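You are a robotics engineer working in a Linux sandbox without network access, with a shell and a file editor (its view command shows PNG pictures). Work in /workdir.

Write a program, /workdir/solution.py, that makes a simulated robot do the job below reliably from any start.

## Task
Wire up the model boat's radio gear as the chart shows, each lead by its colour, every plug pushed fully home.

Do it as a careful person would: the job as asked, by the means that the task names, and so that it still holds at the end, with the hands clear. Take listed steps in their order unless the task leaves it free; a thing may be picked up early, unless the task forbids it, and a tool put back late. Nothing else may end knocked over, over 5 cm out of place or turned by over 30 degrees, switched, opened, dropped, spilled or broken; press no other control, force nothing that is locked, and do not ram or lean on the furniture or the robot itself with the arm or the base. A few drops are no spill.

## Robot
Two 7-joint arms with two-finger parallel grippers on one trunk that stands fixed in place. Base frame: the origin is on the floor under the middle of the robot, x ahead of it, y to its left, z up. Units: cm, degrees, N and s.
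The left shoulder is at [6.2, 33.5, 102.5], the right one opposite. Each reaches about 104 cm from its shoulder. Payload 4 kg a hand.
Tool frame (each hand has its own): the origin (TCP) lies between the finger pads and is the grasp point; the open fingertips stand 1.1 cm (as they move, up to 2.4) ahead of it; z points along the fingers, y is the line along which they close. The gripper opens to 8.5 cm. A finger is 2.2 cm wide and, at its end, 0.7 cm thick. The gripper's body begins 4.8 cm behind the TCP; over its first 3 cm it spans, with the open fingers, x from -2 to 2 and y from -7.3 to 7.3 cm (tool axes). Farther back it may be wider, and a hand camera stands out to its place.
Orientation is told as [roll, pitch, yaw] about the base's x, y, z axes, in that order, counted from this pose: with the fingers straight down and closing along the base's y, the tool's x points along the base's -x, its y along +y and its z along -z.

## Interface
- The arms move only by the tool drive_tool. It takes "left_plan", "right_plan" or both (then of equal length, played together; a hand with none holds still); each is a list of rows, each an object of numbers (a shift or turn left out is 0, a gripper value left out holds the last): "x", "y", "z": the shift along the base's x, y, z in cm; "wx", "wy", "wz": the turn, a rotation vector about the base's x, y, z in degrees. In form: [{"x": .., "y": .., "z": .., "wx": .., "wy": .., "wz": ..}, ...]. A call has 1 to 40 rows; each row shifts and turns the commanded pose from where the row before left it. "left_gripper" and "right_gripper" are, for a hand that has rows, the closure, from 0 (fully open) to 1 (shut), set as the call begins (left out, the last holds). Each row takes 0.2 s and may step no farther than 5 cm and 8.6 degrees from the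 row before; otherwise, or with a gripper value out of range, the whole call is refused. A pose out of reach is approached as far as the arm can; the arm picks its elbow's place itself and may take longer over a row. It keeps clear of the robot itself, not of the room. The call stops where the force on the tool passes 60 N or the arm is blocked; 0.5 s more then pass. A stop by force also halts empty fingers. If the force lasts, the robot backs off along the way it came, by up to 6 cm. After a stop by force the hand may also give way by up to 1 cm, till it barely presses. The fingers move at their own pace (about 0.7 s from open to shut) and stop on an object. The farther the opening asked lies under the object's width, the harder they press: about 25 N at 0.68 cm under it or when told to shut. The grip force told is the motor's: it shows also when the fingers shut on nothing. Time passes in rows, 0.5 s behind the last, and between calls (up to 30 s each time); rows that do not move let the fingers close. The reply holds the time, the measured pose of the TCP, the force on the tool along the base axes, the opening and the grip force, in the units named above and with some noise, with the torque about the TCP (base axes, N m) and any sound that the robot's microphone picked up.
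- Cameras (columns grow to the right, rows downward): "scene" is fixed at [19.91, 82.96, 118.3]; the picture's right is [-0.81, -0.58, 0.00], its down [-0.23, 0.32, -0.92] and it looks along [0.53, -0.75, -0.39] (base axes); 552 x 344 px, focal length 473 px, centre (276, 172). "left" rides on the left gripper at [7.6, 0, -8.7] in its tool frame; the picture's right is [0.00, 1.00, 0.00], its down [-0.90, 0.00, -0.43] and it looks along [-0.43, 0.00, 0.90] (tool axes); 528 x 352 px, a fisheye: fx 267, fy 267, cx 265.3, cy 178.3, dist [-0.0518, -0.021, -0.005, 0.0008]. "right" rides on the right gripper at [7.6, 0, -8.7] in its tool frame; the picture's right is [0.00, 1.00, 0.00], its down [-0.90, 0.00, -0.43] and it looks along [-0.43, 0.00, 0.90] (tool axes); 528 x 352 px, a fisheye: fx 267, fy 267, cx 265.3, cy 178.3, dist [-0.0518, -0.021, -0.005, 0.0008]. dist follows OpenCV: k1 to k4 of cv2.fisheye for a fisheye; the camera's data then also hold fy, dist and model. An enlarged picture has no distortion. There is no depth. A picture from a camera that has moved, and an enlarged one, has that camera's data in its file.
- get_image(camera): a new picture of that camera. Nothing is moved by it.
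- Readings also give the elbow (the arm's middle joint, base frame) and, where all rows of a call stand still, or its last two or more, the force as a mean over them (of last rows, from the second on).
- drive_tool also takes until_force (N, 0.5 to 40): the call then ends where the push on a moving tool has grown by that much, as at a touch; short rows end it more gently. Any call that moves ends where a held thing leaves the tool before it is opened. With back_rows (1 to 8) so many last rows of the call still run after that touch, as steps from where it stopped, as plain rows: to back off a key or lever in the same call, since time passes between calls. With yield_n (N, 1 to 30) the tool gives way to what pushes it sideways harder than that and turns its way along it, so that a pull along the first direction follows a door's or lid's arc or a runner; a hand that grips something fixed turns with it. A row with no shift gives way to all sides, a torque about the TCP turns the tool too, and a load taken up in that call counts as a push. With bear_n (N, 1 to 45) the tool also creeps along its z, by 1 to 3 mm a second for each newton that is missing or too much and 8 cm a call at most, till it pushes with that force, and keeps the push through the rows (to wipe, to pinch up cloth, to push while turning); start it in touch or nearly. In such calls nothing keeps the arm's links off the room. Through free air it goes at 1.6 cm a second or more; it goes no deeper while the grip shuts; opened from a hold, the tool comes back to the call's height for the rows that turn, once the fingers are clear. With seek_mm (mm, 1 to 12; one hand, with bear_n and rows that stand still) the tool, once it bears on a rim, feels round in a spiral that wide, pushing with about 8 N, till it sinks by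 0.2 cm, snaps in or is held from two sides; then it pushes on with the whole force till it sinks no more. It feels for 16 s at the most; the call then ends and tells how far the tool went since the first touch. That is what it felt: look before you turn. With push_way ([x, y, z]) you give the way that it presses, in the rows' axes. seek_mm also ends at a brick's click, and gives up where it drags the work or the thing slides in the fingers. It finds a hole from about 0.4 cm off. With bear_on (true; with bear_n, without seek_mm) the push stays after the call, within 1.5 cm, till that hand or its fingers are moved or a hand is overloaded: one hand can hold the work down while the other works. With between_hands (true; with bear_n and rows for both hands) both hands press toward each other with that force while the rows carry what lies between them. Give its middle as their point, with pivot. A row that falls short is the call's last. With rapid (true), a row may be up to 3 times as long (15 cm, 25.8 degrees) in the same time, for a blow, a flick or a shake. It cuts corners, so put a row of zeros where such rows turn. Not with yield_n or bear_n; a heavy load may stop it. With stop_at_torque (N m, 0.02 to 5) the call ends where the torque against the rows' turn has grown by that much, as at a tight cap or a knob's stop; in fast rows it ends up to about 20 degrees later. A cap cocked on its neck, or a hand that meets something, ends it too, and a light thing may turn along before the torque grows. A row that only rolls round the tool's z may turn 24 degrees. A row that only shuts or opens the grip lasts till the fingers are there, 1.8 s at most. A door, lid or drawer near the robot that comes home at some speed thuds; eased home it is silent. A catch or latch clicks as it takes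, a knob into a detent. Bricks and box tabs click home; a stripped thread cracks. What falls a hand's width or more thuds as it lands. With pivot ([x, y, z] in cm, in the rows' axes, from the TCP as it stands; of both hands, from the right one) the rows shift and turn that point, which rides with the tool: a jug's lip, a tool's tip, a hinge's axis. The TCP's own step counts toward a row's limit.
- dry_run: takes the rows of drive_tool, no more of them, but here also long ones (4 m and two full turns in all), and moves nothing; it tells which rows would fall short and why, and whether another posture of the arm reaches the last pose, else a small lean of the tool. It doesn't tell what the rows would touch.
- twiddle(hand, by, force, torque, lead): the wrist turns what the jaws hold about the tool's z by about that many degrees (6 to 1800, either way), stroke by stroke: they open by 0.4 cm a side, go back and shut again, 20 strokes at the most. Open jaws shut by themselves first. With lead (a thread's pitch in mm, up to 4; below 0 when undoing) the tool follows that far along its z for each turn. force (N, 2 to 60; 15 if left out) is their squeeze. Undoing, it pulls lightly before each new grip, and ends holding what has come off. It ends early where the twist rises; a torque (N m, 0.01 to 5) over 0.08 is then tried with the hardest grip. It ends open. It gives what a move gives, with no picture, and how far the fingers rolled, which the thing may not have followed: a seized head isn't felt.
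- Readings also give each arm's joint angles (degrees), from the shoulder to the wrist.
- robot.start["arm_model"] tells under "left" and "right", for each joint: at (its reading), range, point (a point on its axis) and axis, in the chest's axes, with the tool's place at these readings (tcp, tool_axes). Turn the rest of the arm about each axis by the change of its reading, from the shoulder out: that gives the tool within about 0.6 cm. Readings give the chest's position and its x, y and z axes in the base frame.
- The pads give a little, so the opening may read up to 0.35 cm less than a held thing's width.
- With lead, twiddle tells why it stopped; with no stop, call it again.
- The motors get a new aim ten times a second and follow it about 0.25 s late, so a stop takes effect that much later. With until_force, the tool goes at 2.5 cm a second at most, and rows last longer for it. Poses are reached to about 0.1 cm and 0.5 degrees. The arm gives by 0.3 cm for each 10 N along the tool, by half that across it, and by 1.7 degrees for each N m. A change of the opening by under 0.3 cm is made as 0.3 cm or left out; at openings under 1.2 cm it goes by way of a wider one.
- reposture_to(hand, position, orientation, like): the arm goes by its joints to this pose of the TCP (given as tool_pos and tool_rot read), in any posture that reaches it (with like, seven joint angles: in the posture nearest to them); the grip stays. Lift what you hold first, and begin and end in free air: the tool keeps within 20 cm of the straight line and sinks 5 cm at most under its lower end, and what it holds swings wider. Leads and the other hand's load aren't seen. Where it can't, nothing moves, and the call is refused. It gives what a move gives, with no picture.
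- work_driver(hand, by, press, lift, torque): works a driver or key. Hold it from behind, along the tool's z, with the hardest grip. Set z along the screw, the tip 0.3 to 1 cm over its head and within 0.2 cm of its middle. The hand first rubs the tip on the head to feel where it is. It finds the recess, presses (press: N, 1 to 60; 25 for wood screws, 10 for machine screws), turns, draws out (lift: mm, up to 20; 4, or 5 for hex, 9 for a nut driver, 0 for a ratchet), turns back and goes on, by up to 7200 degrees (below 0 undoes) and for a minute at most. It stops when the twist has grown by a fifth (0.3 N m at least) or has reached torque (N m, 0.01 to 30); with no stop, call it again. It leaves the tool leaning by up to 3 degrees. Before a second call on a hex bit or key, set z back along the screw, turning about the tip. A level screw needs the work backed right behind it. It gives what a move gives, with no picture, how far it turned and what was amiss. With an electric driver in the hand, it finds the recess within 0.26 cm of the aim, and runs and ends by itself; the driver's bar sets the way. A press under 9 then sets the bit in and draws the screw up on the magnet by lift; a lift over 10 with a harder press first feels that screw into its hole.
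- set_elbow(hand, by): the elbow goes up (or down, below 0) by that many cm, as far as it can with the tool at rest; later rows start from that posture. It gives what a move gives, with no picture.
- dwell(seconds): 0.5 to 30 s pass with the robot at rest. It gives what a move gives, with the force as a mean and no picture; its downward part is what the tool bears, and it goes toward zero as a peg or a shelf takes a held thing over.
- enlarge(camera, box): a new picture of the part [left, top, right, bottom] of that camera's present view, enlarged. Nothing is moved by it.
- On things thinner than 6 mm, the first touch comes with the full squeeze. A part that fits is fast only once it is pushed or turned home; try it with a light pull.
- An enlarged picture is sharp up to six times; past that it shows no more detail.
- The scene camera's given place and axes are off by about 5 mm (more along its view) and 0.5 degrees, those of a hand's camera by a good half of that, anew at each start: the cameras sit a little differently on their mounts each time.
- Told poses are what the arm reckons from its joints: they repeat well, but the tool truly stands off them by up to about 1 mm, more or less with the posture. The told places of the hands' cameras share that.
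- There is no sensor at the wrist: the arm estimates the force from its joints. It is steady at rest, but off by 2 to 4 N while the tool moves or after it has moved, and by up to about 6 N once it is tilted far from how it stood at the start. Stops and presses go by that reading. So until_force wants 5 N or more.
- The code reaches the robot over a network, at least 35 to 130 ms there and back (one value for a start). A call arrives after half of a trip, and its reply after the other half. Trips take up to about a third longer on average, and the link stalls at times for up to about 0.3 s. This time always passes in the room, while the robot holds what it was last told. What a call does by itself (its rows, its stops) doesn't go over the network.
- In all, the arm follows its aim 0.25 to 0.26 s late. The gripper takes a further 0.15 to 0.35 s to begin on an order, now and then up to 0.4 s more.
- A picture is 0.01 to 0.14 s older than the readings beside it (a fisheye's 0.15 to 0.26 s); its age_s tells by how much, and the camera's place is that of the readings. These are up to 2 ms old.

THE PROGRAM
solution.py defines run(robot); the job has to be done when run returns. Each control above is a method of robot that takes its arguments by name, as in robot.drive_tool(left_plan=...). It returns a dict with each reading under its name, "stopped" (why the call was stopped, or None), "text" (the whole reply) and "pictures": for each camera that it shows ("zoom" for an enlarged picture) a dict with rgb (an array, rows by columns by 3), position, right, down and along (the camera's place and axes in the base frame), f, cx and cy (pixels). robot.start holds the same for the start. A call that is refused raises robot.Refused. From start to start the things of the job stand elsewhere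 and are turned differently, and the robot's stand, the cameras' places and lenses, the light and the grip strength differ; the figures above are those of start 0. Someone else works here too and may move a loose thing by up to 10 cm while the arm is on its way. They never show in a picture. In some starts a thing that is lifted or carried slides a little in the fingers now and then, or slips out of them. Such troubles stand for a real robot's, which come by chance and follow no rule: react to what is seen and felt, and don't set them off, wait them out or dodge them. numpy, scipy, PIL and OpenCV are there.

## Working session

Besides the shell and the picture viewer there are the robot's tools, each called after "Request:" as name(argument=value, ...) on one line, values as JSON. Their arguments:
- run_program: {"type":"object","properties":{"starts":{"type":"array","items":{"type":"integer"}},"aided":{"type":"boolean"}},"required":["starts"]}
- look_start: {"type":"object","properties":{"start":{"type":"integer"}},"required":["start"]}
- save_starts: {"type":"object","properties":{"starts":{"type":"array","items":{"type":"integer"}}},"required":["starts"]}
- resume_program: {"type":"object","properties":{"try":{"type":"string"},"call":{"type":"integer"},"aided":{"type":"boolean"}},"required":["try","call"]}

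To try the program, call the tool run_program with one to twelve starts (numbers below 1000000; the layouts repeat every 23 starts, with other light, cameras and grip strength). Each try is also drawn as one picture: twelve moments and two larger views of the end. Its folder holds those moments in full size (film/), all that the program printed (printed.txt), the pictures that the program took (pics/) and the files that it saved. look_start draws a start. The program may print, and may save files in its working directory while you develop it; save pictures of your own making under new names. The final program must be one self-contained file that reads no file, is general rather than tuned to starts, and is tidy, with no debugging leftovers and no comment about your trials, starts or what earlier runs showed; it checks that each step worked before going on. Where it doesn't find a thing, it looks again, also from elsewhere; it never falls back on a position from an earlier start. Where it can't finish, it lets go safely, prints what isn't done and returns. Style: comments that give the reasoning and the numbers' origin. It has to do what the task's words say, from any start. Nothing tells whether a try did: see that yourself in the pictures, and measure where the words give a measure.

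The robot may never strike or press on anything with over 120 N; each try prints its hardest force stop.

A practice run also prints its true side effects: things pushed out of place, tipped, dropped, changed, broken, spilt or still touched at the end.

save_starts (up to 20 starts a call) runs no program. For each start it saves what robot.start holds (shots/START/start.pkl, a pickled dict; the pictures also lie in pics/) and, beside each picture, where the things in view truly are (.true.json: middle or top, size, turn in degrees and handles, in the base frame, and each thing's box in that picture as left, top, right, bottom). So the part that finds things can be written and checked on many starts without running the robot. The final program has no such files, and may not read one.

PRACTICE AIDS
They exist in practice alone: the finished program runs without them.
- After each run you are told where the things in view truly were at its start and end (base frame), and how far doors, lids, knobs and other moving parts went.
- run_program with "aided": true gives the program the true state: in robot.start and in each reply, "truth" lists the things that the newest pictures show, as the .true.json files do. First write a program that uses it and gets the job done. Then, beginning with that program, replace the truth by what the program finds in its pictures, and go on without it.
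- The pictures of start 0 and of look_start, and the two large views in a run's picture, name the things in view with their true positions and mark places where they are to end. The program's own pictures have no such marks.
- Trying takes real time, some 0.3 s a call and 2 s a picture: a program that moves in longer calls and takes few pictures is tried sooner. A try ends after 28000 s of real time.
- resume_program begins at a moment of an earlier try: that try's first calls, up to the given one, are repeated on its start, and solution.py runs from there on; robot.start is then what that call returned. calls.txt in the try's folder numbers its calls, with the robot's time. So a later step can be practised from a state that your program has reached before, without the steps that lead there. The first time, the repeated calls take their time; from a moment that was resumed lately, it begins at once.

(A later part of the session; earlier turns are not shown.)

```bash
cd /workdir && cat src/f_job.py
```

```text
# ---------------------------------------------------------------- the job

class Job:
    def __init__(self, robot):
        self.arms = Arms(robot)
        self.board = self.planner = None
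        self.hand = None     # the hand that is out over the table; the other waits at its side
        self.filled = set()  # sockets with their plug in
        self.last_seen = {}  # colour: where its loose plugs were
        self.views = []      # of the latest look

    # ------------------------------------------------------------ looking

    def get_bearings(self):
        """Find the board, and calibrate both hand cameras on its sockets."""
        arms = self.arms
        arms.move({h: [(np.array([52.0, 26.0 * SIDE[h], 104.0]), arms.yaw[h], 0.0)] for h in HANDS}, gap=8.5)
        for hand in HANDS:
            arms.settle_posture(hand)
        board = find_board([View(arms.call("get_image", camera="scene")["pictures"]["scene"])] + [arms.picture(h) for h in HANDS])
        if board is None:
            raise Setback("the board is not in sight")
        # Turning the hand tells the camera's sideways errors from the board's place; leaning it, the others.
        shots, turn = [], {h: np.sign(arms.yaw[h]) for h in HANDS}
        for yaw, lean, y in ((150, 0, 24), (90, 0, 22), (30, 0, 20), (-70, -8, 20), (-70, 38, 16), (0, 30, 16), (40, 35, 20)):
            arms.move({h: [looking_at(board.to_base([0, y * SIDE[h], 4]), 24, yaw * turn[h], lean)] for h in HANDS})
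            shots += [(h, arms.picture(h, WIDE_BOX)) for h in HANDS]
        self.board, arms.mounts, counts = calibrate(shots, board)
        note("views", counts)  #DBG
        if min(counts.values()) < 3:
            raise Setback("the sockets do not show well enough")
        arms.move({h: [looking_at(self.board.to_base([17, 30 * SIDE[h], 0]), 36, 0, 26)] for h in HANDS})
        arms.gains = {h: table_gain(arms.picture(h, WIDE_BOX), self.board) for h in HANDS}
        self.planner = Planner(arms, self.board, self.filled)
        keep("cal", dict(board=self.board.pose, mounts=arms.mounts, gains=arms.gains))  #DBG

    def bring_out(self, hand):
        if hand != self.hand:
            self.park([h for h in HANDS if h != hand])
            self.hand = hand

    def park(self, hands):
        arms = self.arms
        arms.move({h: [raised(arms.pose(h), max(0.0, self.board.table + 24 - arms.tcp(h)[2])),
                       (np.array([50.0, 52.0 * SIDE[h], self.board.table + 30]), 0.0, 10.0)] for h in hands})

    def picture_from(self, spot, half, offset, height):
        """A picture of `spot` from this high over it, shifted by `offset` (outward, leftward)."""
        arms = self.arms
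        if self.hand is None or spot[1] * SIDE[self.hand] < -6:
            self.bring_out("left" if spot[1] > 0 else "right")
        yaw = 0.6 * arms.outward(self.hand, spot)
        eye = spot + offset[0] * heading(yaw) + offset[1] * heading(yaw + 90) + height * UP
        arms.go(self.hand, looking_at(eye, 0.0, yaw, 20.0), gap=8.5)
        arms.settle_posture(self.hand)
        return arms.picture_of(self.hand, spot, half)

    def look(self, spot, half):
        """The loose plugs within `half` of `spot`, from three views some 35 degrees apart."""
        board = self.board
        spot = np.r_[spot[:2], board.table + 1.0]
        height = 25.0 + 0.4 * half
        self.views = [self.picture_from(spot, half, offset, height) for offset in ((-10, 0), (2, 9), (2, -9))]
        plugs = []
        for colour, sockets in CHART.items():
            loose = sum(s not in self.filled for s in sockets)
            found = [p for p in (find_plugs(colour, self.views, board, spot, half) if loose else [])
                     if all(np.linalg.norm(p.at - board.socket(s) - BARREL_HALF * UP) > 1.5 for s in self.filled)]
            if found: note("  ", colour, *[f"{p.score:.2f}{(p.pose - [0, 0, board.table, 0, 0]).round(1)}" for p in found])  #DBG
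            found = [settle(p, board) for p in found if p.score > PLUG_SURE][:loose]
            if len(found) == loose > 0 or (found and colour not in self.last_seen):
                self.last_seen[colour] = np.mean([p.at for p in found], axis=0)
            plugs += found
        self.planner.loose = plugs
        keep("look", dict(hand=self.hand, spot=spot, half=half))  #DBG
        return plugs

    def cords(self, spot, half, heights, but=None):
        """Where cords run in the latest views, as a tree of places (x, y)."""
        return cKDTree(np.concatenate([cord_points(c, self.views, spot, half, heights) for c in CHART if c != but]))

    def study(self, colour, spot):
        """The loose plugs of a colour at `spot`, from views that have them near the middle."""
        for _ in range(2):
            plugs = [p for p in self.look(spot, 9.0) if p.colour == colour]
            central = [p for p in plugs if np.linalg.norm((p.at - spot)[:2]) < 6.0]
            if central or not plugs:
                return central
            spot = plugs[0].at
        return []

    def search(self, colour):
        """The loose plugs of a colour: looked for where they were, then all along the table."""
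        plugs = self.study(colour, self.last_seen[colour]) if colour in self.last_seen else []
        middle = np.mean([SOCKETS[s][0] for s in CHART[colour]])
        for x, y in ((14, 0), (14, 22), (14, -22), (2, 0), (2, 20), (2, -20), (14, 44), (14, -44), (14, 66), (14, -66)):
            if not plugs and abs(middle + y) < 58:
                rough = [p.at for p in self.look(self.board.to_base([x, np.clip(middle + y, -42, 42), 0]), 19.0) if p.colour == colour]
                plugs = rough and self.study(colour, np.mean(rough, axis=0) if np.ptp(rough, axis=0).max() < 9 else rough[0])
        if not plugs:
            raise Setback(f"no loose {colour} plug is to be seen")
        return plugs

    # ------------------------------------------------------------ one plug

    def connect(self, colour, tidiness):
        """Take one loose plug of this lead to one of its empty sockets.

        `tidiness` is the share of cord under the fingertips up to which a plug is taken as it lies.
        """
        arms, planner, board = self.arms, self.planner, self.board
        anchor = next((board.socket(s) + (BARREL_HALF + RELIEF_END) * UP for s in CHART[colour] if s in self.filled), None)
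        if colour not in self.last_seen:
            self.search(colour)
        # The nearer socket first: the other plug is then dragged least.
        socket = min((s for s in CHART[colour] if s not in self.filled), key=lambda s: np.linalg.norm(board.socket(s) - self.last_seen[colour]))
        top = board.socket(socket)
        self.views = [self.picture_from(top, 12.0, (0, 0), 27.0)]
        on_modules = self.cords(top, 12.0, [top[2] + 0.5])

        plugs = self.search(colour)
        options = []
        for plug in plugs:
            crossed = clutter(plug, self.cords(plug.at, 3.5, plug.at[2] + np.arange(-0.45, 2.1, 0.4)))
            for hand in HANDS:
                hold = planner.best_hold(hand, plug) if abs(top[1] - arms.shoulder[hand][1]) < 55 else None
                note("  option", hand, plug.pose, hold and (hold.tilt, hold.at), "clutter", round(crossed, 2))  #DBG
                if hold is not None and crossed <= tidiness:
                    cost = 80 * crossed + 0.15 * abs(top[1] - arms.shoulder[hand][1]) + 0.2 * abs(hold.tilt - TILTS[0])
                    options.append((cost + 0.5 * np.linalg.norm(plug.at - top) + 20 * abs(hold.at[1]), hand, plug, hold))
        if not options:
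            self.fetch(plugs[0], top if anchor is None else anchor)
            return
        _, hand, plug, hold = min(options, key=lambda option: option[0])
        note("CONNECT", colour, socket, hand)  #DBG
        self.bring_out(hand)
        others = [p.at for p in plugs if p is not plug]
        self.last_seen[colour] = others[0] if others else plug.at

        hold = self.pick_up(plug, hold)
        planner.loose.remove(plug)
        for attempt in range(4):
            if attempt or not hold.is_good():
                hold = self.regrip(colour, hold, planner.bench(hand, plug, hold, socket, anchor, on_modules))
            yaw = planner.socket_yaw(hand, socket, hold)
            swing = self.swing(hold, socket, anchor, yaw)
            self.carry(colour, hold, *swing)
            for _ in range(2):
                hold = self.check_hold(colour, hold)
                if not hold.is_good():
                    break
                if self.plug_in(colour, hold, socket, yaw):
                    return
                self.carry(colour, hold, swing[-1])
            self.carry(colour, hold, *swing[-2::-1])
        self.set_down(hold, plug)
        raise Setback(f"the {colour} plug does not go into {socket}")

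    def holding(self):
        return abs(self.arms.gap(self.hand) - 2 * BARREL_RADIUS) < 0.2

    def lower(self, pose, beyond=0.3):
        """Go down to `pose` or a little beyond, till something is touched; returns how far above it that was."""
        arms, hand = self.arms, self.hand
        if arms.move({hand: [raised(pose, 0.4), raised(pose, -beyond)]}, step=0.25, until_force=TOUCH):
            arms.call("drive_tool", **{hand + "_plan": [{"z": 0.05}]})
        return arms.tcp(hand)[2] - pose[0][2]

    def pick_up(self, plug, hold):
        """Grasp a plug that lies about and lift it; returns how it lies in the fingers."""
        arms, planner, hand = self.arms, self.planner, self.hand
        self.hover(planner.grasp(hand, plug, hold))
        # One view does not tell the height, so that is kept.
        seen = fit_plug(plug, [arms.picture(hand, CLOSE_BOX)], [0.4, 0.4, 0.0, 6.0, 0.0])
        note("  close", round(seen.score, 2), seen.pose - plug.pose)  #DBG
        if seen.score < PLUG_SEEN:
            raise Setback(f"the {plug.colour} plug is not where it was")
        arms.go(hand, drawn_back(planner.grasp(hand, seen, hold), 2.0), step=1.0)
        hold = self.close_on(seen, hold)
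        self.carry(plug.colour, hold, raised(arms.pose(hand), 3.0))
        return self.check_hold(plug.colour, hold)

    def hover(self, pose):
        ahead = drawn_back(pose, 3.5)
        self.arms.go(self.hand, raised(ahead, max(2.0, self.board.table + CARRY_HEIGHT + 4 - ahead[0][2])), ahead, gap=APPROACH_GAP)

    def close_on(self, plug, hold):
        """Feel for what the plug lies on, which tells how deep it will be in the fingers, and close."""
        arms, hand = self.arms, self.hand
        above = self.lower(self.planner.grasp(hand, plug, hold))
        note("  touch", round(above, 2))  #DBG
        if above > 0.45:
            raise Setback("something is in the fingers' way")
        arms.grip(hand, 0.0)
        if not self.holding():
            raise Setback("the fingers did not close on the barrel")
        # Up to 1.5 mm are the error of the table's height; more is something under a fingertip.
        return Hold.of(Plug(plug.colour, plug.pose + [0, 0, np.clip(above, -0.15, 0.15), 0, 0]), arms.pose(hand))

    def carry(self, colour, hold, *poses):
        self.arms.go(self.hand, *poses, step=2.0)
        if not self.holding():
            raise Setback(f"the {colour} plug slipped out")

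    def check_hold(self, colour, hold):
        pose = self.arms.pose(self.hand)
        seen, score = find_hold(colour, hold, pose, self.arms.picture(self.hand, HAND_BOX))
        note("  hold", round(score, 2), hold.at, round(hold.tilt, 1), "seen", seen.at - hold.at, round(seen.tilt - hold.tilt, 1), "free", round(seen.free_barrel(), 2), "=>", seen.at, round(seen.tilt, 1), truth_hold(colour, pose))  #DBG
        keep("hold", dict(colour=colour, hand=self.hand, at=hold.at, tilt=hold.tilt, pose=pose))  #DBG
        return seen if score > 0.55 else hold

    def set_down(self, hold, laid):
        """Carry the held plug to where it is to lie, and lower it till it or a fingertip touches."""
        arms, hand = self.arms, self.hand
        start, pose = arms.pose(hand), self.planner.grasp(hand, laid, hold)
        height = self.board.table + CARRY_HEIGHT + 1.0
        # Going a little past the place leaves the dragged cord slack.
        past = (pose[0] + 1.5 * laid.pin, pose[1], pose[2])
        self.carry(laid.colour, hold, raised(start, max(0.5, height - 2 - start[0][2])), raised(past, height - past[0][2]),
                   raised(past, 4.5), raised(pose, 1.2))
        return self.lower(pose, 0.5)

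    def regrip(self, colour, hold, laid):
        """Lay the plug down, open just enough to cage it, lean to the wanted tilt and close again."""
        arms, planner, hand = self.arms, self.planner, self.hand
        note("  bench", self.board.to_board(laid.at), round(laid.yaw))  #DBG
        above = self.set_down(hold, laid)
        note("  laid", round(above, 2))  #DBG
        for _ in range(3):
            arms.grip(hand, CAGE_GAP)
            hold = planner.hold(laid, TILTS[0])
            arms.move({hand: [raised(planner.grasp(hand, laid, hold), 0.15)]}, step=0.5)
            hold = self.close_on(laid, hold)
            seen = self.check_hold(colour, hold)
            slid = (seen.at - hold.at) @ hold.pin
            if abs(slid) < 0.3:
                break
            laid = Plug(colour, laid.pose + [*(slid * laid.pin), 0, 0])
        return hold if abs(slid) < 0.3 else seen

    def swing(self, hold, socket, anchor, yaw):
        """Poses that bring the held plug upright, a little behind its socket and well above it."""
        arms, board = self.arms, self.board
        start = arms.pose(self.hand)
        y = SOCKETS[socket][0]
        if anchor is not None:  # turn it near the other end, where the cord has most slack
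            y += 0.3 * (board.to_board(anchor)[1] - y)
        turning = board.to_base([8.0, y, CARRY_HEIGHT])
        lifted = np.r_[(start[0] + 0.2 * (turning - start[0]))[:2], turning[2]]
        # The wrist goes through its stretched position here.  It does so without flipping
        # if the hand swings in the arm's own plane.
        outward = arms.outward(self.hand, turning)
        return [raised(start, 2.0), (lifted, start[1], start[2]), hold.pose(turning, outward, 15 + hold.tilt),
                hold.pose(turning - 2 * heading(outward), outward, 62 + hold.tilt),
                hold.pose(board.to_base([5.0, SOCKETS[socket][0], CARRY_HEIGHT - 0.3]), yaw, 90.0)]

    def plug_in(self, colour, hold, socket, yaw):
        """Put the upright plug into the socket, push it home and let go.  False: missed, and still held."""
        arms, hand, power = self.arms, self.hand, colour in POWER_LEADS
        top, pin = self.board.socket(socket), PIN_LENGTH[power]
        seated = hold.pose(top + BARREL_HALF * UP, yaw, 90.0)
        self.carry(colour, hold, raised(seated, self.board.table + CARRY_HEIGHT - 2.5 - top[2]), raised(seated, pin + 1.0))
        # Hole and plug are measured by the same camera, so its own error drops out.
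        hole = find_hole(arms.picture(hand, HAND_BOX), top, HOLE_RADIUS[power], 0.45)
        note("  hole", None if hole is None else hole - top)  #DBG
        if hole is not None:
            seated = hold.pose(hole + BARREL_HALF * UP, yaw, 90.0)
        arms.heard.clear()
        arms.go(hand, raised(seated, pin + 0.5), step=0.5)
        short = self.lower(raised(seated, pin), pin) + pin
        note("  first", round(pin - short, 2), arms.heard)  #DBG
        if short > pin - 0.3 and not arms.heard:
            arms.call("drive_tool", **{hand + "_plan": [{}] * 3}, bear_n=10, seek_mm=4, push_way=[0, 0, -1])
            at = hold.plug(colour, arms.pose(hand))
            sunk = short - (at.at[2] - BARREL_HALF - top[2])
            note("  seek", round(sunk, 2), at.at + (BARREL_HALF + pin) * at.pin - top, round(at.pitch, 1), arms.heard)  #DBG
            if sunk < 0.3 and not arms.heard:
                arms.picture(hand, HAND_BOX)  #DBG
                arms.go(hand, raised(arms.pose(hand), 2.0), step=0.7)
                return False
        self.push_home()
        at = hold.plug(colour, arms.pose(hand))
        note("  pushed", arms.heard, at.at + BARREL_HALF * at.pin - top, round(at.pitch, 1))  #DBG
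        arms.grip(hand, APPROACH_GAP)
        self.filled.add(socket)
        self.back_off(socket)
        return True

    def push_home(self):
        """Push straight down, harder each time, till the socket's catch is heard."""
        for force in PUSHES:
            if "snap" not in self.arms.heard:
                self.arms.call("drive_tool", **{self.hand + "_plan": [{"z": -0.12}] * 22}, until_force=force)

    def back_off(self, socket):
        """Draw the open fingers away from a plug, see that it is home, and press it home if it is not."""
        arms, hand, colour, top = self.arms, self.hand, LEAD_OF[socket], self.board.socket(socket)
        for attempt in range(3):
            at, yaw, lean = arms.pose(hand)
            arms.move({hand: [(at - 3.5 * heading(yaw) + 0.7 * UP, yaw, lean)]}, step=1.0)
            proud = find_seat(colour, top, arms.picture(hand, CLOSE_BOX))
            if "snap" in arms.heard or proud is None or proud < 0.15 or attempt == 2:
                break
            self.press_home(top + proud * UP, yaw)
        self.rise()
        if "snap" not in arms.heard and (proud is None or proud >= 0.15):
            self.filled.discard(socket)
            raise Setback(f"the plug in {socket} is not home")

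    def press_home(self, front, yaw):
        """Close round the strain relief and push on the barrel's shoulder, which needs no friction."""
        arms, hand = self.arms, self.hand
        pose = Hold([-PAD_HALF - 0.3, 0, FINGERTIP - 0.6], TILTS[0]).pose(front + 2 * BARREL_HALF * UP, yaw, 90.0)
        arms.go(hand, drawn_back(pose, 3.0), pose, gap=APPROACH_GAP, step=1.0)
        arms.grip(hand, 0.0)
        self.push_home()
        arms.grip(hand, APPROACH_GAP)

    def fetch(self, plug, centre):
        """Bring a plug that the fingers cannot get at into the open, by its cord."""
        arms, planner, board = self.arms, self.planner, self.board
        note("FETCH", plug.colour, plug.pose)  #DBG
        middle = 0.6 * plug.at + 0.4 * board.to_base([14.0, board.to_board(centre)[1], 0.0])
        again = [p for p in self.look(middle, 15.0) if p.colour == plug.colour and np.linalg.norm(p.at - plug.at) < 1.5]
        plug = again[0] if again else plug
        path = trace_cord(plug, self.views, board)
        keep("trace", dict(path=path, plug=plug.pose, colour=plug.colour, hand=self.hand))  #DBG
        others = self.cords(middle, 15.0, board.table + np.arange(0.2, 6.0, 0.5), plug.colour)
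        options = []
        for k in range(3, len(path) - 1):
            piece = Plug(plug.colour, [*path[k], bearing(path[k - 1] - path[k + 1]), 0.0])
            piece.at[2] = max(piece.at[2], board.floor(piece.at + 0.3 * UP) + 0.15)
            for hand in HANDS:
                hold = planner.best_hold(hand, piece, (0, -8, 8, -16, 16, -24, 24))
                if hold is not None and hold.at[2] < FINGERTIP - 0.08:
                    options.append((0.5 * k + 40 * clutter(piece, others, True) + 5 * hold.at[2] + 0.1 * abs(piece.at[1] - arms.shoulder[hand][1]),
                                    hand, piece, hold))
        if not options:
            raise Setback(f"the {plug.colour} plug cannot be reached")
        _, hand, piece, hold = min(options, key=lambda option: option[0])
        laid = planner.open_place(plug, centre, others)
        note("  pinch", hand, piece.pose, hold.tilt, hold.at, "to", laid.pose)  #DBG
        self.bring_out(hand)
        start = planner.grasp(hand, piece, hold)
        self.hover(start)
        arms.picture(hand, CLOSE_BOX)  #DBG
        arms.go(hand, drawn_back(start, 2.0), step=1.0)
        self.lower(start, 0.2)
        arms.grip(hand, 0.0)
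        if not 0.1 < arms.gap(hand) < 0.7:
            raise Setback("the fingers did not close on the cord")
        span = np.linalg.norm(plug.at - piece.at)
        end = planner.grasp(hand, Plug(plug.colour, [*(laid.at - span * laid.pin + 0.8 * UP), laid.yaw + 180, 0.0]), Hold(hold.at, 0))
        behind = board.to_board(plug.at)[0] > FIXTURES[len(MODULES)][1]
        height = max(start[0][2] + 2, board.table + (9.0 if behind else CARRY_HEIGHT + 3))
        self.last_seen[plug.colour] = laid.at
        arms.go(hand, raised(start, height - start[0][2]), raised(end, height - end[0][2]), end, step=1.2)
        arms.grip(hand, APPROACH_GAP)
        self.rise()

    def rise(self):
        """From anywhere low, up into free air with the fingers down."""
        arms, hand = self.arms, self.hand
        at, yaw, lean = arms.pose(hand)
        high = np.r_[at[:2], max(at[2], self.board.table + 22)]
        outward = arms.outward(hand, at)
        if lean < 40:
            arms.move({hand: [drawn_back((at, yaw, lean), 3.0), (high, yaw, lean)]})
        else:
            arms.move({hand: [(at + 3 * UP - heading(yaw), yaw, lean - 10), (at + 8 * UP + heading(outward), outward, 55.0),
                              (high + 6 * heading(outward), outward, 12.0)]}, step=2.0)
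        arms.settle_posture(hand)

    def recover(self):
        """After a setback: let go, and get clear."""
        if self.hand is not None and self.arms.tcp(self.hand)[2] < self.board.table + 21:
            self.arms.grip(self.hand, APPROACH_GAP)
            self.rise()


def settle(plug, board):
    """A plug that seems to lie flat within the measuring error does so exactly; none is inside what it lies on."""
    floor = board.floor(plug.at)
    if abs(plug.at[2] - floor - BARREL_RADIUS) < 0.22 and abs(plug.pitch) < 5:
        return Plug(plug.colour, [*plug.at[:2], floor + BARREL_RADIUS, plug.yaw, 0.0], plug.score)
    tilt = np.radians(abs(plug.pitch))
    lowest = floor + BARREL_RADIUS * np.cos(tilt) + BARREL_HALF * np.sin(tilt) - 0.1
    return Plug(plug.colour, [*plug.at[:2], max(plug.at[2], lowest), plug.yaw, plug.pitch], plug.score)
```

```bash
cd /workdir && cat src/b_view.py src/c_plugs.py
```

```text
# ---------------------------------------------------------------- pictures

class View:
    """A picture and its camera.  `mount` corrects the told place: shift and turn in camera axes."""

    def __init__(self, picture, mount=np.zeros(6)):
        self.rgb = np.asarray(picture["rgb"])
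        self.told_at = np.array(picture["position"], float)
        axes = np.array([picture["right"], picture["down"], picture["along"]], float).T
        self.told_axes = Rotation.from_matrix(axes).as_matrix()
        self.focal = np.array([picture["f"], picture.get("fy", picture["f"])], float)
        self.middle = np.array([picture["cx"], picture["cy"]], float)
        self.fisheye = np.array(picture["dist"]) if picture.get("model") == "fisheye" else None
        self.maps, self.gain = {}, np.ones(3, np.float32)
        self.set_mount(mount)

    def set_mount(self, mount):
        self.at = self.told_at + self.told_axes @ mount[:3]
        self.axes = self.told_axes @ Rotation.from_rotvec(mount[3:], degrees=True).as_matrix()

    def project(self, points):
        q = (np.asarray(points, float) - self.at) @ self.axes
        if self.fisheye is None:
            return q[..., :2] / np.maximum(q[..., 2:], 1e-3) * self.focal + self.middle
        off = np.maximum(np.linalg.norm(q[..., :2], axis=-1, keepdims=True), 1e-9)
        angle = np.minimum(np.arctan2(off, q[..., 2:]), 1.4)
        bent = angle * np.polyval(np.r_[self.fisheye[::-1], 1.0], angle ** 2)
        return q[..., :2] / off * bent * self.focal + self.middle

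    def sees(self, points, margin=3):
        pixel = self.project(points)
        return ((pixel > margin) & (pixel < np.array(self.rgb.shape[1::-1]) - margin)).all(-1)

    def sample(self, image, points):
        """Values of `image` at a 2-D array of points in space (pixel centres lie at +0.5)."""
        pixel = (self.project(points) - 0.5).astype(np.float32)
        return cv2.remap(image, pixel, None, cv2.INTER_LINEAR, borderMode=cv2.BORDER_REPLICATE)

    def slide(self, point, height):
        """Move a point along its line of sight to this height."""
        way = point - self.at
        return self.at + way * (height - self.at[2]) / way[..., 2:]


def level_grid(middle, half, step):
    """Square grid of points round `middle`: first index along x, second along y."""
    d = np.arange(-round(half / step), round(half / step) + 1) * step
    return middle + np.stack(np.broadcast_arrays(d[:, None], d[None, :], 0.0), -1)


def find_hole(view, near, radius, within):
    """Middle of the socket nearest to the look of one, on the level of `near`; None if unsure.

    A socket is a dark disc in a thin bright ring.  That step from dark to bright survives
    shadow, the black module and most glare, so it is all that is asked for.
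    """
    step = 0.02
    if not view.sees(near, 12):
        return None
    grid = level_grid(near, within + 0.5, step)
    grey = np.log(view.rgb.astype(np.float32).mean(2) + 12.0)
    patch = cv2.GaussianBlur(view.sample(grey, grid), (0, 0), 1.0)
    rays = heading(np.arange(0.0, 360.0, 11.25))[:, :2]
    n, edge = len(patch), int(0.5 / step)

    def shifted(offset):
        i, j = np.rint(offset / step).astype(int) + edge
        return patch[i:i + n - 2 * edge, j:j + n - 2 * edge]

    rise = np.stack([shifted(r * (radius + 0.025)) - shifted(r * (radius - 0.07)) for r in rays])
    score = np.minimum(rise, 0.25).mean(0) + np.minimum(np.percentile(rise, 25, axis=0), 0.25)
    middle = np.array(np.unravel_index(score.argmax(), score.shape), float) + edge
    # Fit a circle to the steepest rise on each ray, twice, leaving out hidden parts.
    along = np.arange(radius - 0.14, radius + 0.1, 0.005) / step
    for _ in range(2):
        at = (middle + rays[:, None] * along[None, :, None]).astype(np.float32)
        slope = np.diff(cv2.remap(patch, at[..., 1], at[..., 0], cv2.INTER_CUBIC), axis=1)
        slope = cv2.GaussianBlur(slope, (9, 1), 2.0)
        found = (along[slope.argmax(1)] + along[1:][slope.argmax(1)]) / 2
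        design, good = np.c_[rays, np.ones(len(rays))], slope.max(1) > 0.003
        for limit in (0.06, 0.035, 0.025):
            if good.sum() < 20:
                return None
            fit = np.linalg.lstsq(design[good], found[good], rcond=None)[0]
            good = (np.abs(design @ fit - found) < limit / step) & (slope.max(1) > 0.003)
        middle += fit[:2]
    if good.sum() < 22 or abs(fit[2] * step - radius + 0.02) > 0.055:
        return None
    return grid[0, 0] + np.r_[middle * step, 0.0]


class Board:
    """Where the board stands: its origin and its turn about the vertical."""

    def __init__(self, pose):
        self.pose = np.array(pose, float)
        self.origin, self.yaw, self.table = self.pose[:3], self.pose[3], self.pose[2]
        self.axes = Rotation.from_euler("z", self.yaw, degrees=True).as_matrix()

    def to_base(self, points):
        return np.asarray(points, float) @ self.axes.T + self.origin

    def to_board(self, points):
        return (points - self.origin) @ self.axes

    def socket(self, name):
        return self.to_base([0.0, *SOCKETS[name]])

    def open_to_plugs(self, points):
        """Is this on the table, within a lead's length of the board and short of the chart?"""
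        x, y, _ = np.moveaxis(self.to_board(points), -1, 0)
        return (x > -11) & (x < np.where(np.abs(y) < CHART_HALF, CHART_FOOT, 33)) & (np.abs(y) < 60)

    def floor(self, point):
        """The height of what is under a point."""
        x, y, z = self.to_board(point)
        return self.table + max([0.0] + [top for x0, x1, y0, y1, top in FIXTURES if x0 < x < x1 and y0 < y < y1 and top < z])

    def clearance(self, points, boxes=()):
        """How far points are from the fixtures, the chart and any further boxes (not the table)."""
        p = self.to_board(points)
        x, y, z = np.moveaxis(p, -1, 0)
        chart = (z - CHART_SLOPE * (x - CHART_FOOT)) / np.hypot(1.0, CHART_SLOPE)
        gaps = [np.maximum(chart, np.abs(y) - CHART_HALF)]
        for x0, x1, y0, y1, top in [*FIXTURES, *boxes]:
            out = np.stack([np.maximum(x0 - x, x - x1), np.maximum(y0 - y, y - y1), z - top])
            gaps.append(np.linalg.norm(np.maximum(out, 0), axis=0) + np.minimum(out.max(0), 0))
        return np.min(gaps, axis=0)


def find_board(views):
    """Rough pose of the board from the five coloured module tops; None if they are not seen."""
    tops = [(x, y + f * half, top, hue) for y, half, top, hue in MODULES if hue is not None
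            for x in np.linspace(MODULE_X[0] + 0.4, MODULE_X[1] - 0.4, 4) for f in np.linspace(-0.9, 0.9, 4)]
    tops = np.array(tops)
    colours = [cv2.cvtColor(v.rgb.astype(np.float32) / 255, cv2.COLOR_RGB2HSV) for v in views]

    def share_seen(poses):
        points = (poses[:, None, :3] + heading(poses[:, 3])[:, None] * tops[:, :1]
                  + heading(poses[:, 3] + 90)[:, None] * tops[:, 1:2] + UP * tops[:, 2:3])
        hits = []
        for view, hsv in zip(views, colours):
            pixel = (view.project(points) - 0.5).astype(np.float32)
            h, s, v = cv2.split(cv2.remap(hsv, pixel, None, cv2.INTER_NEAREST))
            hits.append((np.abs(wrap(h - tops[:, 3])) < 14) & (s > 0.5) & (v > 0.15))
        return np.mean(hits, (0, 2))

    # Anywhere before the robot, at the height of a table, about square to the robot.
    poses = lattice(np.arange(48, 76, 2.0), np.arange(-26, 27, 2.0), np.arange(68, 81, 3.0), np.arange(-12, 13, 4.0))
    for size in (1.0, 0.4, 0.2):
        best = poses[share_seen(poses).argmax()]
        d = np.arange(-3, 4) * size
        poses = best + lattice(d, d, d, d)
    share = share_seen(poses)
    return Board(poses[share > 0.97 * share.max()].mean(0)) if share.max() > 0.3 else None


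def calibrate(shots, board):
    """Fit the board's pose and both cameras' mounts to the sockets seen in (hand, view) pairs.

    The mounts are told to about 3 mm and 0.3 degrees only, which is more than a hole's radius.
    Returns the board, the mounts and, for each hand, the number of views that bear them out.
    """
    guess = np.r_[board.pose, np.zeros(12)]
    prior = np.r_[np.full(4, 2.0), np.tile([0.4, 0.4, 0.4, 0.4, 0.4, 0.4], 2)]

    def apply(x):
        for hand, view in shots:
            view.set_mount(x[4 + 6 * HANDS.index(hand):][:6])
        return Board(x[:4])

    def misses(x, seen):
        """How far each line of sight passes from its socket, in the picture's two directions."""
        placed = apply(x)
        return np.array([(v.project(placed.socket(name)) - pixel) / v.focal * depth
                         for _, v, name, pixel, depth in seen])

    x, seen = guess, []
    for within in (1.2, 0.5):
        board, seen = apply(x), []
        for hand, view in shots:
            for name in SOCKETS:
                hole = find_hole(view, board.socket(name), HOLE_RADIUS[LEAD_OF[name] in POWER_LEADS], within)
                if hole is not None:
                    seen.append((hand, view, name, view.project(hole), np.linalg.norm(hole - view.at)))
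        if len(seen) < 8:
            return board, dict.fromkeys(HANDS, np.zeros(6)), dict.fromkeys(HANDS, 0)
        # Told poses are good to about 1 mm, so that is the scale of an honest miss.
        x = least_squares(lambda x: np.r_[misses(x, seen).ravel() / 0.1, (x - guess) / prior], x, loss="soft_l1").x
    good = np.linalg.norm(misses(x, seen), axis=1) < 0.25
    note("calib", np.round(x, 2), len(seen), good.sum(), np.sqrt((misses(x, seen)[good] ** 2).mean()).round(3))  #DBG
    keep("calib", dict(x=x, seen=[(h, v.told_at, v.told_axes, v.focal, v.middle, n, p, d) for h, v, n, p, d in seen]))  #DBG
    counts = {h: len({id(s[1]) for s, ok in zip(seen, good) if ok and s[0] == h}) for h in HANDS}
    return apply(x), dict(zip(HANDS, x[4:].reshape(2, 6))), counts



# ---------------------------------------------------------------- finding plugs

class Plug:
    """A plug: the middle of its barrel, the bearing of its tail and how far the tail is raised."""

    def __init__(self, colour, pose, score=1.0):
        self.colour, self.score = colour, score
        self.pose = np.array(pose, float)
        self.at, self.yaw, self.pitch = self.pose[:3], self.pose[3], self.pose[4]
        self.pin = pin_way(self.pose)


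def pin_way(poses):
    pitch = np.radians(poses[..., 4:])
    return -np.cos(pitch) * heading(poses[..., 3]) - np.sin(pitch) * UP


def colour_map(view, colour):
    """A picture that is about 1 higher on a lead of this colour than beside it."""
    if colour not in view.maps:
        rgb = cv2.GaussianBlur(view.rgb.astype(np.float32), (0, 0), 0.7) * view.gain
        if colour == "white":  # white is told by being brighter than what is next to it, in light or shade
            view.maps[colour] = np.log(rgb.min(2) + 10.0) / 0.3
        else:
            hue, saturation, value = cv2.split(cv2.cvtColor(rgb, cv2.COLOR_RGB2HSV))
            middle, tolerance = HUES[colour]
            view.maps[colour] = (ramp(-np.abs(wrap(hue - middle)), -1.5 * tolerance, -tolerance)
                                 * ramp(saturation, 0.25, 0.6) * ramp(value, 10, 25)).astype(np.float32)
    return view.maps[colour]


def table_gain(view, board):
    """Channel gains that make the bare table grey, which takes out the camera's colour cast."""
    grid = level_grid(board.to_base([20.0, board.to_board(view.at)[1], 0.0]), 9.0, 0.3)
    rgb = view.sample(view.rgb, grid)[view.sees(grid)].astype(np.float32) + 1.0
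    lit = rgb[rgb.sum(1) >= np.median(rgb.sum(1))]
    tint = np.median(lit / lit.mean(1, keepdims=True), axis=0)
    return np.clip(1.0 / tint, 0.85, 1.18).astype(np.float32)


# A plug's outline.  Flanks: place along the axis, radius.  Rims: place, radius, and angles round
# the half of the rim that shows, without its middle, which the pin or the cord hides.
FLANKS = [(t, 0.64) for t in (-1.0, -0.5, 0.0, 0.5, 1.0)] + [(-1.7, 0.33), (-2.1, 0.28)]
RIMS = [(BARREL_HALF, 0.63, (30, 55, 125, 150)), (-BARREL_HALF, 0.6, (20, 40, 140, 160))]


def outline(poses, eye, flanks=FLANKS, rims=RIMS):
    """Points on the outline of plugs as seen from `eye`, and the outward direction at each."""
    middle, pin = poses[:, None, :3], pin_way(poses)[:, None]
    side = unit(np.cross(pin, middle - eye))
    along, radius = np.array(flanks).T[..., None]
    points = [middle + along * pin + sign * radius * side for sign in (-1, 1)]
    normals = [np.broadcast_to(sign * side, points[0].shape) for sign in (-1, 1)]
    for along, radius, angles in rims:
        end = middle + along * pin
        sight = unit(end - eye)
        squash = (sight * pin).sum(-1, keepdims=True)
        outward = np.sign(along) * unit(pin - squash * sight)
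        turn = np.radians(angles)[:, None]
        points.append(end + radius * (np.cos(turn) * side + np.abs(squash) * np.sin(turn) * outward))
        normals.append(unit(np.abs(squash) * np.cos(turn) * side + np.sin(turn) * outward))
    return np.concatenate(points, 1), np.concatenate(normals, 1)


def likeness(poses, colour, views, probes=(0.06, 0.14, 0.28)):
    """For each view and pose, how much of the outline has the colour inside and not outside."""
    scores = []
    for view in views:
        points, normals = outline(poses, view.at)
        image = colour_map(view, colour)
        steps = [view.sample(image, points - d * normals) - view.sample(image, points + d * normals) for d in probes]
        scores.append((np.clip(steps, -0.3, 1.0) * view.sees(points)).mean((0, 2)))
    return np.array(scores)


def climb(score, start, spread, rounds=9, count=160):
    """Maximise by drawing trials round the best ones so far (the cross-entropy method)."""
    chance = np.random.default_rng(0)
    best, shape = np.array(start, float), np.diag(np.square(spread)) + 1e-12 * np.eye(len(start))
    for _ in range(rounds):
        trials = best + chance.normal(size=(count, len(best))) @ np.linalg.cholesky(shape).T
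        top = trials[np.argsort(-score(trials))[:count // 8]]
        shape = 0.3 * shape + 0.7 * (top - best).T @ (top - best) / len(top)
        best = top.mean(0)
    return best


def fit_plug(plug, views, spread):
    """The pose near `plug` that suits the views best.  Its score is that of the second best view."""
    def score(poses):
        stray = ((poses - plug.pose) / np.maximum(spread, 1e-3)) ** 2
        return likeness(poses, plug.colour, views).mean(0) - 0.002 * stray.sum(1)

    pose = climb(score, plug.pose, spread)
    scores = likeness(pose[None], plug.colour, views)[:, 0] * [fullness(pose, plug.colour, v) for v in views]
    return Plug(plug.colour, pose, np.sort(scores)[-2:][0])


def fullness(pose, colour, view):
    """Share of the barrel's inside that stands out from its surroundings; lettering has gaps."""
    image, pin = colour_map(view, colour), pin_way(pose)
    side = unit(np.cross(pin, pose[:3] - view.at))
    inside = pose[:3] + np.linspace(-1.2, 1.2, 17)[:, None, None] * pin + np.linspace(-0.4, 0.4, 7)[:, None] * side
    points, normals = outline(pose[None], view.at)
    inside, around = view.sample(image, inside), np.median(view.sample(image, points + 0.3 * normals))
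    return np.mean(inside - around > 0.5 * max(np.percentile(inside, 75) - around, 0.3)) ** 2


def cord_sign(plug, views):
    """How clearly a cord leaves the tail, 3.4 cm from the middle, where a pin would have ended."""
    fan = np.repeat(plug.pose[None, None], 5, 0).repeat(25, 1)
    fan[..., 3] += np.linspace(-30, 30, 25)
    fan[..., 4] += np.linspace(-8, 8, 5)[:, None]
    ridges = [v.sample(colour_map(v, plug.colour), plug.at - 3.4 * pin_way(fan)) for v in views]
    return np.mean([np.minimum(r.max(1) - np.median(r, axis=1), 1.0) for r in ridges])


def disc(radius):
    size = 2 * int(round(radius)) + 1
    return cv2.getStructuringElement(cv2.MORPH_ELLIPSE, (size, size))


def find_plugs(colour, views, board, spot, half):
    """All plugs of this colour within `half` of `spot` that two of the views agree on, the clearest first."""
    step, found = 0.12, []
    grid = level_grid(np.r_[spot[:2], board.table + BARREL_RADIUS], half + 3.0, step)
    for view in views:
        # Barrels are wider than cords and narrower than modules or the chart's fields.
        flat = view.sample(colour_map(view, colour), grid)
        blobs = cv2.morphologyEx(flat, cv2.MORPH_OPEN, disc(0.4 / step)) - cv2.morphologyEx(flat, cv2.MORPH_OPEN, disc(1.0 / step))
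        blobs = cv2.GaussianBlur(np.minimum(blobs, 1.0) * view.sees(grid), (0, 0), 0.6 / step)
        peaks = (blobs == cv2.dilate(blobs, disc(1.2 / step))) & (blobs > 0.25) & board.open_to_plugs(grid)
        for peak in grid[peaks][np.argsort(-blobs[peaks])][:10]:
            seeing = [v for v in views if v.sees(peak, 8)]
            if len(seeing) < 2 or any(np.linalg.norm(view.slide(p.at, peak[2]) - peak) < 1.3 for p in found):
                continue
            # One view gives the line of sight; the others tell how high on it the plug is.
            places = np.array([view.slide(peak, board.table + h) for h in np.arange(BARREL_RADIUS, 9.0, 0.55)])
            poses = np.array([[*at, yaw, pitch] for at in places[board.clearance(places) > 0.2]
                              for yaw in range(0, 360, 15) for pitch in (0, 35, 70)])
            if not len(poses):
                continue
            rough = likeness(poses, colour, seeing, (0.35,)).mean(0)
            if rough.max() < PLUG_SEEN:
                continue
            ends = [fit_plug(Plug(colour, pose), seeing, [0.3, 0.3, 0.4, 10, 12])
                    for pose in (poses[rough.argmax()], poses[rough.argmax()] * [1, 1, 1, 1, -1] + [0, 0, 0, 180, 0])]
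            for end in ends:
                end.score *= 0.6 + 0.4 * cord_sign(end, seeing)
            plug = max(ends, key=lambda p: p.score)
            if (plug.score > PLUG_SEEN and plug.at[2] > board.table and board.open_to_plugs(plug.at)
                    and board.clearance(plug.at) > 0.3 and all(np.linalg.norm(plug.at - p.at) > 1.1 for p in found)):
                found.append(plug)
    return sorted(found, key=lambda p: -p.score)


def streak_map(view, colour, spot):
    """Like colour_map, from 0 to 1, but only for what is under 2 cm wide at the distance of `spot`."""
    width = int(2.0 * view.focal[0] / ((spot - view.at) @ view.axes[:, 2])) | 1
    streaks = cv2.morphologyEx(colour_map(view, colour), cv2.MORPH_TOPHAT, np.ones((width, width), np.uint8))
    return ramp(streaks, 0.4, 1.2) if colour == "white" else streaks


def cord_points(colour, views, spot, half, heights):
    """Places (x, y) round `spot` where all views show this lead at one of these heights."""
    streaks = [cv2.dilate(streak_map(v, colour, spot), disc(2)) for v in views]
    points = [np.full((1, 2), 1e3)]
    for height in heights:
        grid = level_grid(np.r_[spot[:2], height], half, 0.15)
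        seen = np.array([v.sees(grid) for v in views])
        shown = np.array([v.sample(s, grid) > 0.5 for v, s in zip(views, streaks)])
        points.append(grid[(shown | ~seen).all(0) & (2 * seen.sum(0) > len(views))][:, :2])
    return np.concatenate(points)


def trace_cord(plug, views, board):
    """Points along the cord from a plug's tail on, as far as it shows (a beam search)."""
    step, bends = 0.6, np.random.default_rng(0).normal(size=(60, 3)) * 0.25
    streaks = [cv2.GaussianBlur(streak_map(v, plug.colour, plug.at), (0, 0), 1.5) for v in views]
    paths, ways = (plug.at - RELIEF_END * plug.pin)[None, None], -plug.pin[None]
    totals, shown = np.zeros(1), np.ones((1, 1))
    for _ in range(20):
        next_ways = unit(ways[:, None] + bends)
        ends = paths[:, -1:] + step * next_ways
        seen = np.mean([v.sample(s, ends) * v.sees(ends) for v, s in zip(views, streaks)], axis=0)
        buried = (ends[..., 2] < board.table - 0.1) | (board.clearance(ends) < -0.2)
        gains = totals[:, None] + seen - 0.8 * ((next_ways - ways[:, None]) ** 2).sum(-1) - buried
        i, j = np.unravel_index(np.argsort(-gains.ravel())[:80], gains.shape)
        paths, shown = np.concatenate([paths[i], ends[i, j, None]], 1), np.c_[shown[i], seen[i, j]]
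        ways, totals = next_ways[i, j], gains[i, j]
    lost = np.flatnonzero(np.convolve(shown[0], np.ones(3) / 3, "valid") < 0.4)
    return paths[0, :lost[0] + 1] if len(lost) else paths[0]


def edge_share(poses, colour, view, probes, with_pin):
    """Like likeness, for one close view.

    The glossy barrel and the pin mirror what is round them, so here any change of colour counts as well.
    """
    flanks = [(-2.2, 0.26), (-1.85, 0.31)]
    rims = [(BARREL_HALF, 0.63, (25, 40, 55, 70, 110, 125, 140, 155)), (-1.33, 0.61, (20, 35, 50, 130, 145, 160))]
    if with_pin:
        shoulder, tip = PIN_RIMS[colour in POWER_LEADS]
        flanks.append(shoulder)
        rims += [(*shoulder, (30, 50, 130, 150)), (*tip, (60, 80, 100, 120))]
    if "log" not in view.maps:
        view.maps["log"] = np.log(cv2.GaussianBlur(view.rgb.astype(np.float32), (0, 0), 1.2) + 15.0)
    points, normals = outline(poses, view.at, flanks, rims)
    steps = [view.sample(view.maps["log"], points - d * normals) - view.sample(view.maps["log"], points + d * normals) for d in probes]
    return 0.6 * np.tanh(np.linalg.norm(steps, axis=-1) / 0.35).mean((0, 2)) + 0.4 * likeness(poses, colour, [view], probes)[0]


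def find_hold(colour, hold, pose, view):
    """How the plug really lies between the fingers, and how well that shows.

    One camera cannot tell how deep the plug is in the fingers; that is taken from the grasp.
    """
    axes, grip = tool_axes(*pose[1:]), hold.at - GRIP_BEHIND * hold.pin

    def in_tool(x):
        """x: slide along the plug, place across the jaws, depth, tilt (about the pads' middle)."""
        tilt = np.radians(x[:, 3:])
        pin = np.c_[-np.cos(tilt), 0 * tilt, np.sin(tilt)]
        return grip * [1, 0, 1] + (GRIP_BEHIND + x[:, :1]) * pin + np.c_[0 * tilt, x[:, 1:3]]

    def shown(x, probes):
        poses = np.c_[pose[0] + in_tool(x) @ axes.T, np.full(len(x), pose[1]), pose[2] + x[:, 3]]
        return edge_share(poses, colour, view, probes, True)

    def score(x, probes=(0.025, 0.06)):
        return shown(x, probes) - 0.004 * (((x - [0, 0, 0, hold.tilt]) / [0.6, 0.2, 0.05, 12]) ** 2).sum(1)

    trials = lattice(np.arange(-1.2, 1.21, 0.08), np.arange(-0.24, 0.25, 0.08), 0.0, hold.tilt + np.arange(-30, 31, 3.0))
    x = climb(score, trials[score(trials, (0.07,)).argmax()], [0.08, 0.04, 0.03, 3.0])
    return Hold(in_tool(x[None])[0], x[3]), shown(x[None], (0.06,))[0]


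def find_seat(colour, top, view):
    """How far a plug stands out of the socket at `top`; None if no such plug shows there."""
    away = unit((top - view.at) * [1, 1, 0])
    across = np.cross(UP, away)

    def poses(x):
        """x: height, and shifts across and along the view, which stand for the camera's errors."""
        at = top + (BARREL_HALF + x[:, :1]) * UP + x[:, 1:2] * across + x[:, 2:] * away
        return np.c_[at, np.zeros(len(x)), np.full(len(x), 90.0)]

    def score(x, probes=(0.04, 0.08)):
        return edge_share(poses(x), colour, view, probes, False) - 0.004 * ((x / [0.8, 0.2, 0.03]) ** 2).sum(1)

    trials = lattice(np.arange(-0.4, 1.5, 0.06), np.arange(-0.3, 0.31, 0.06), 0.0)
    x = climb(score, trials[score(trials, (0.08,)).argmax()], [0.06, 0.04, 0.02], rounds=5)
    note("  seat", colour, x, score(x[None]), likeness(poses(x[None]), colour, [view])[0])  #DBG
    return x[0] if likeness(poses(x[None]), colour, [view])[0, 0] > 0.25 and score(x[None])[0] > 0.45 else None
```

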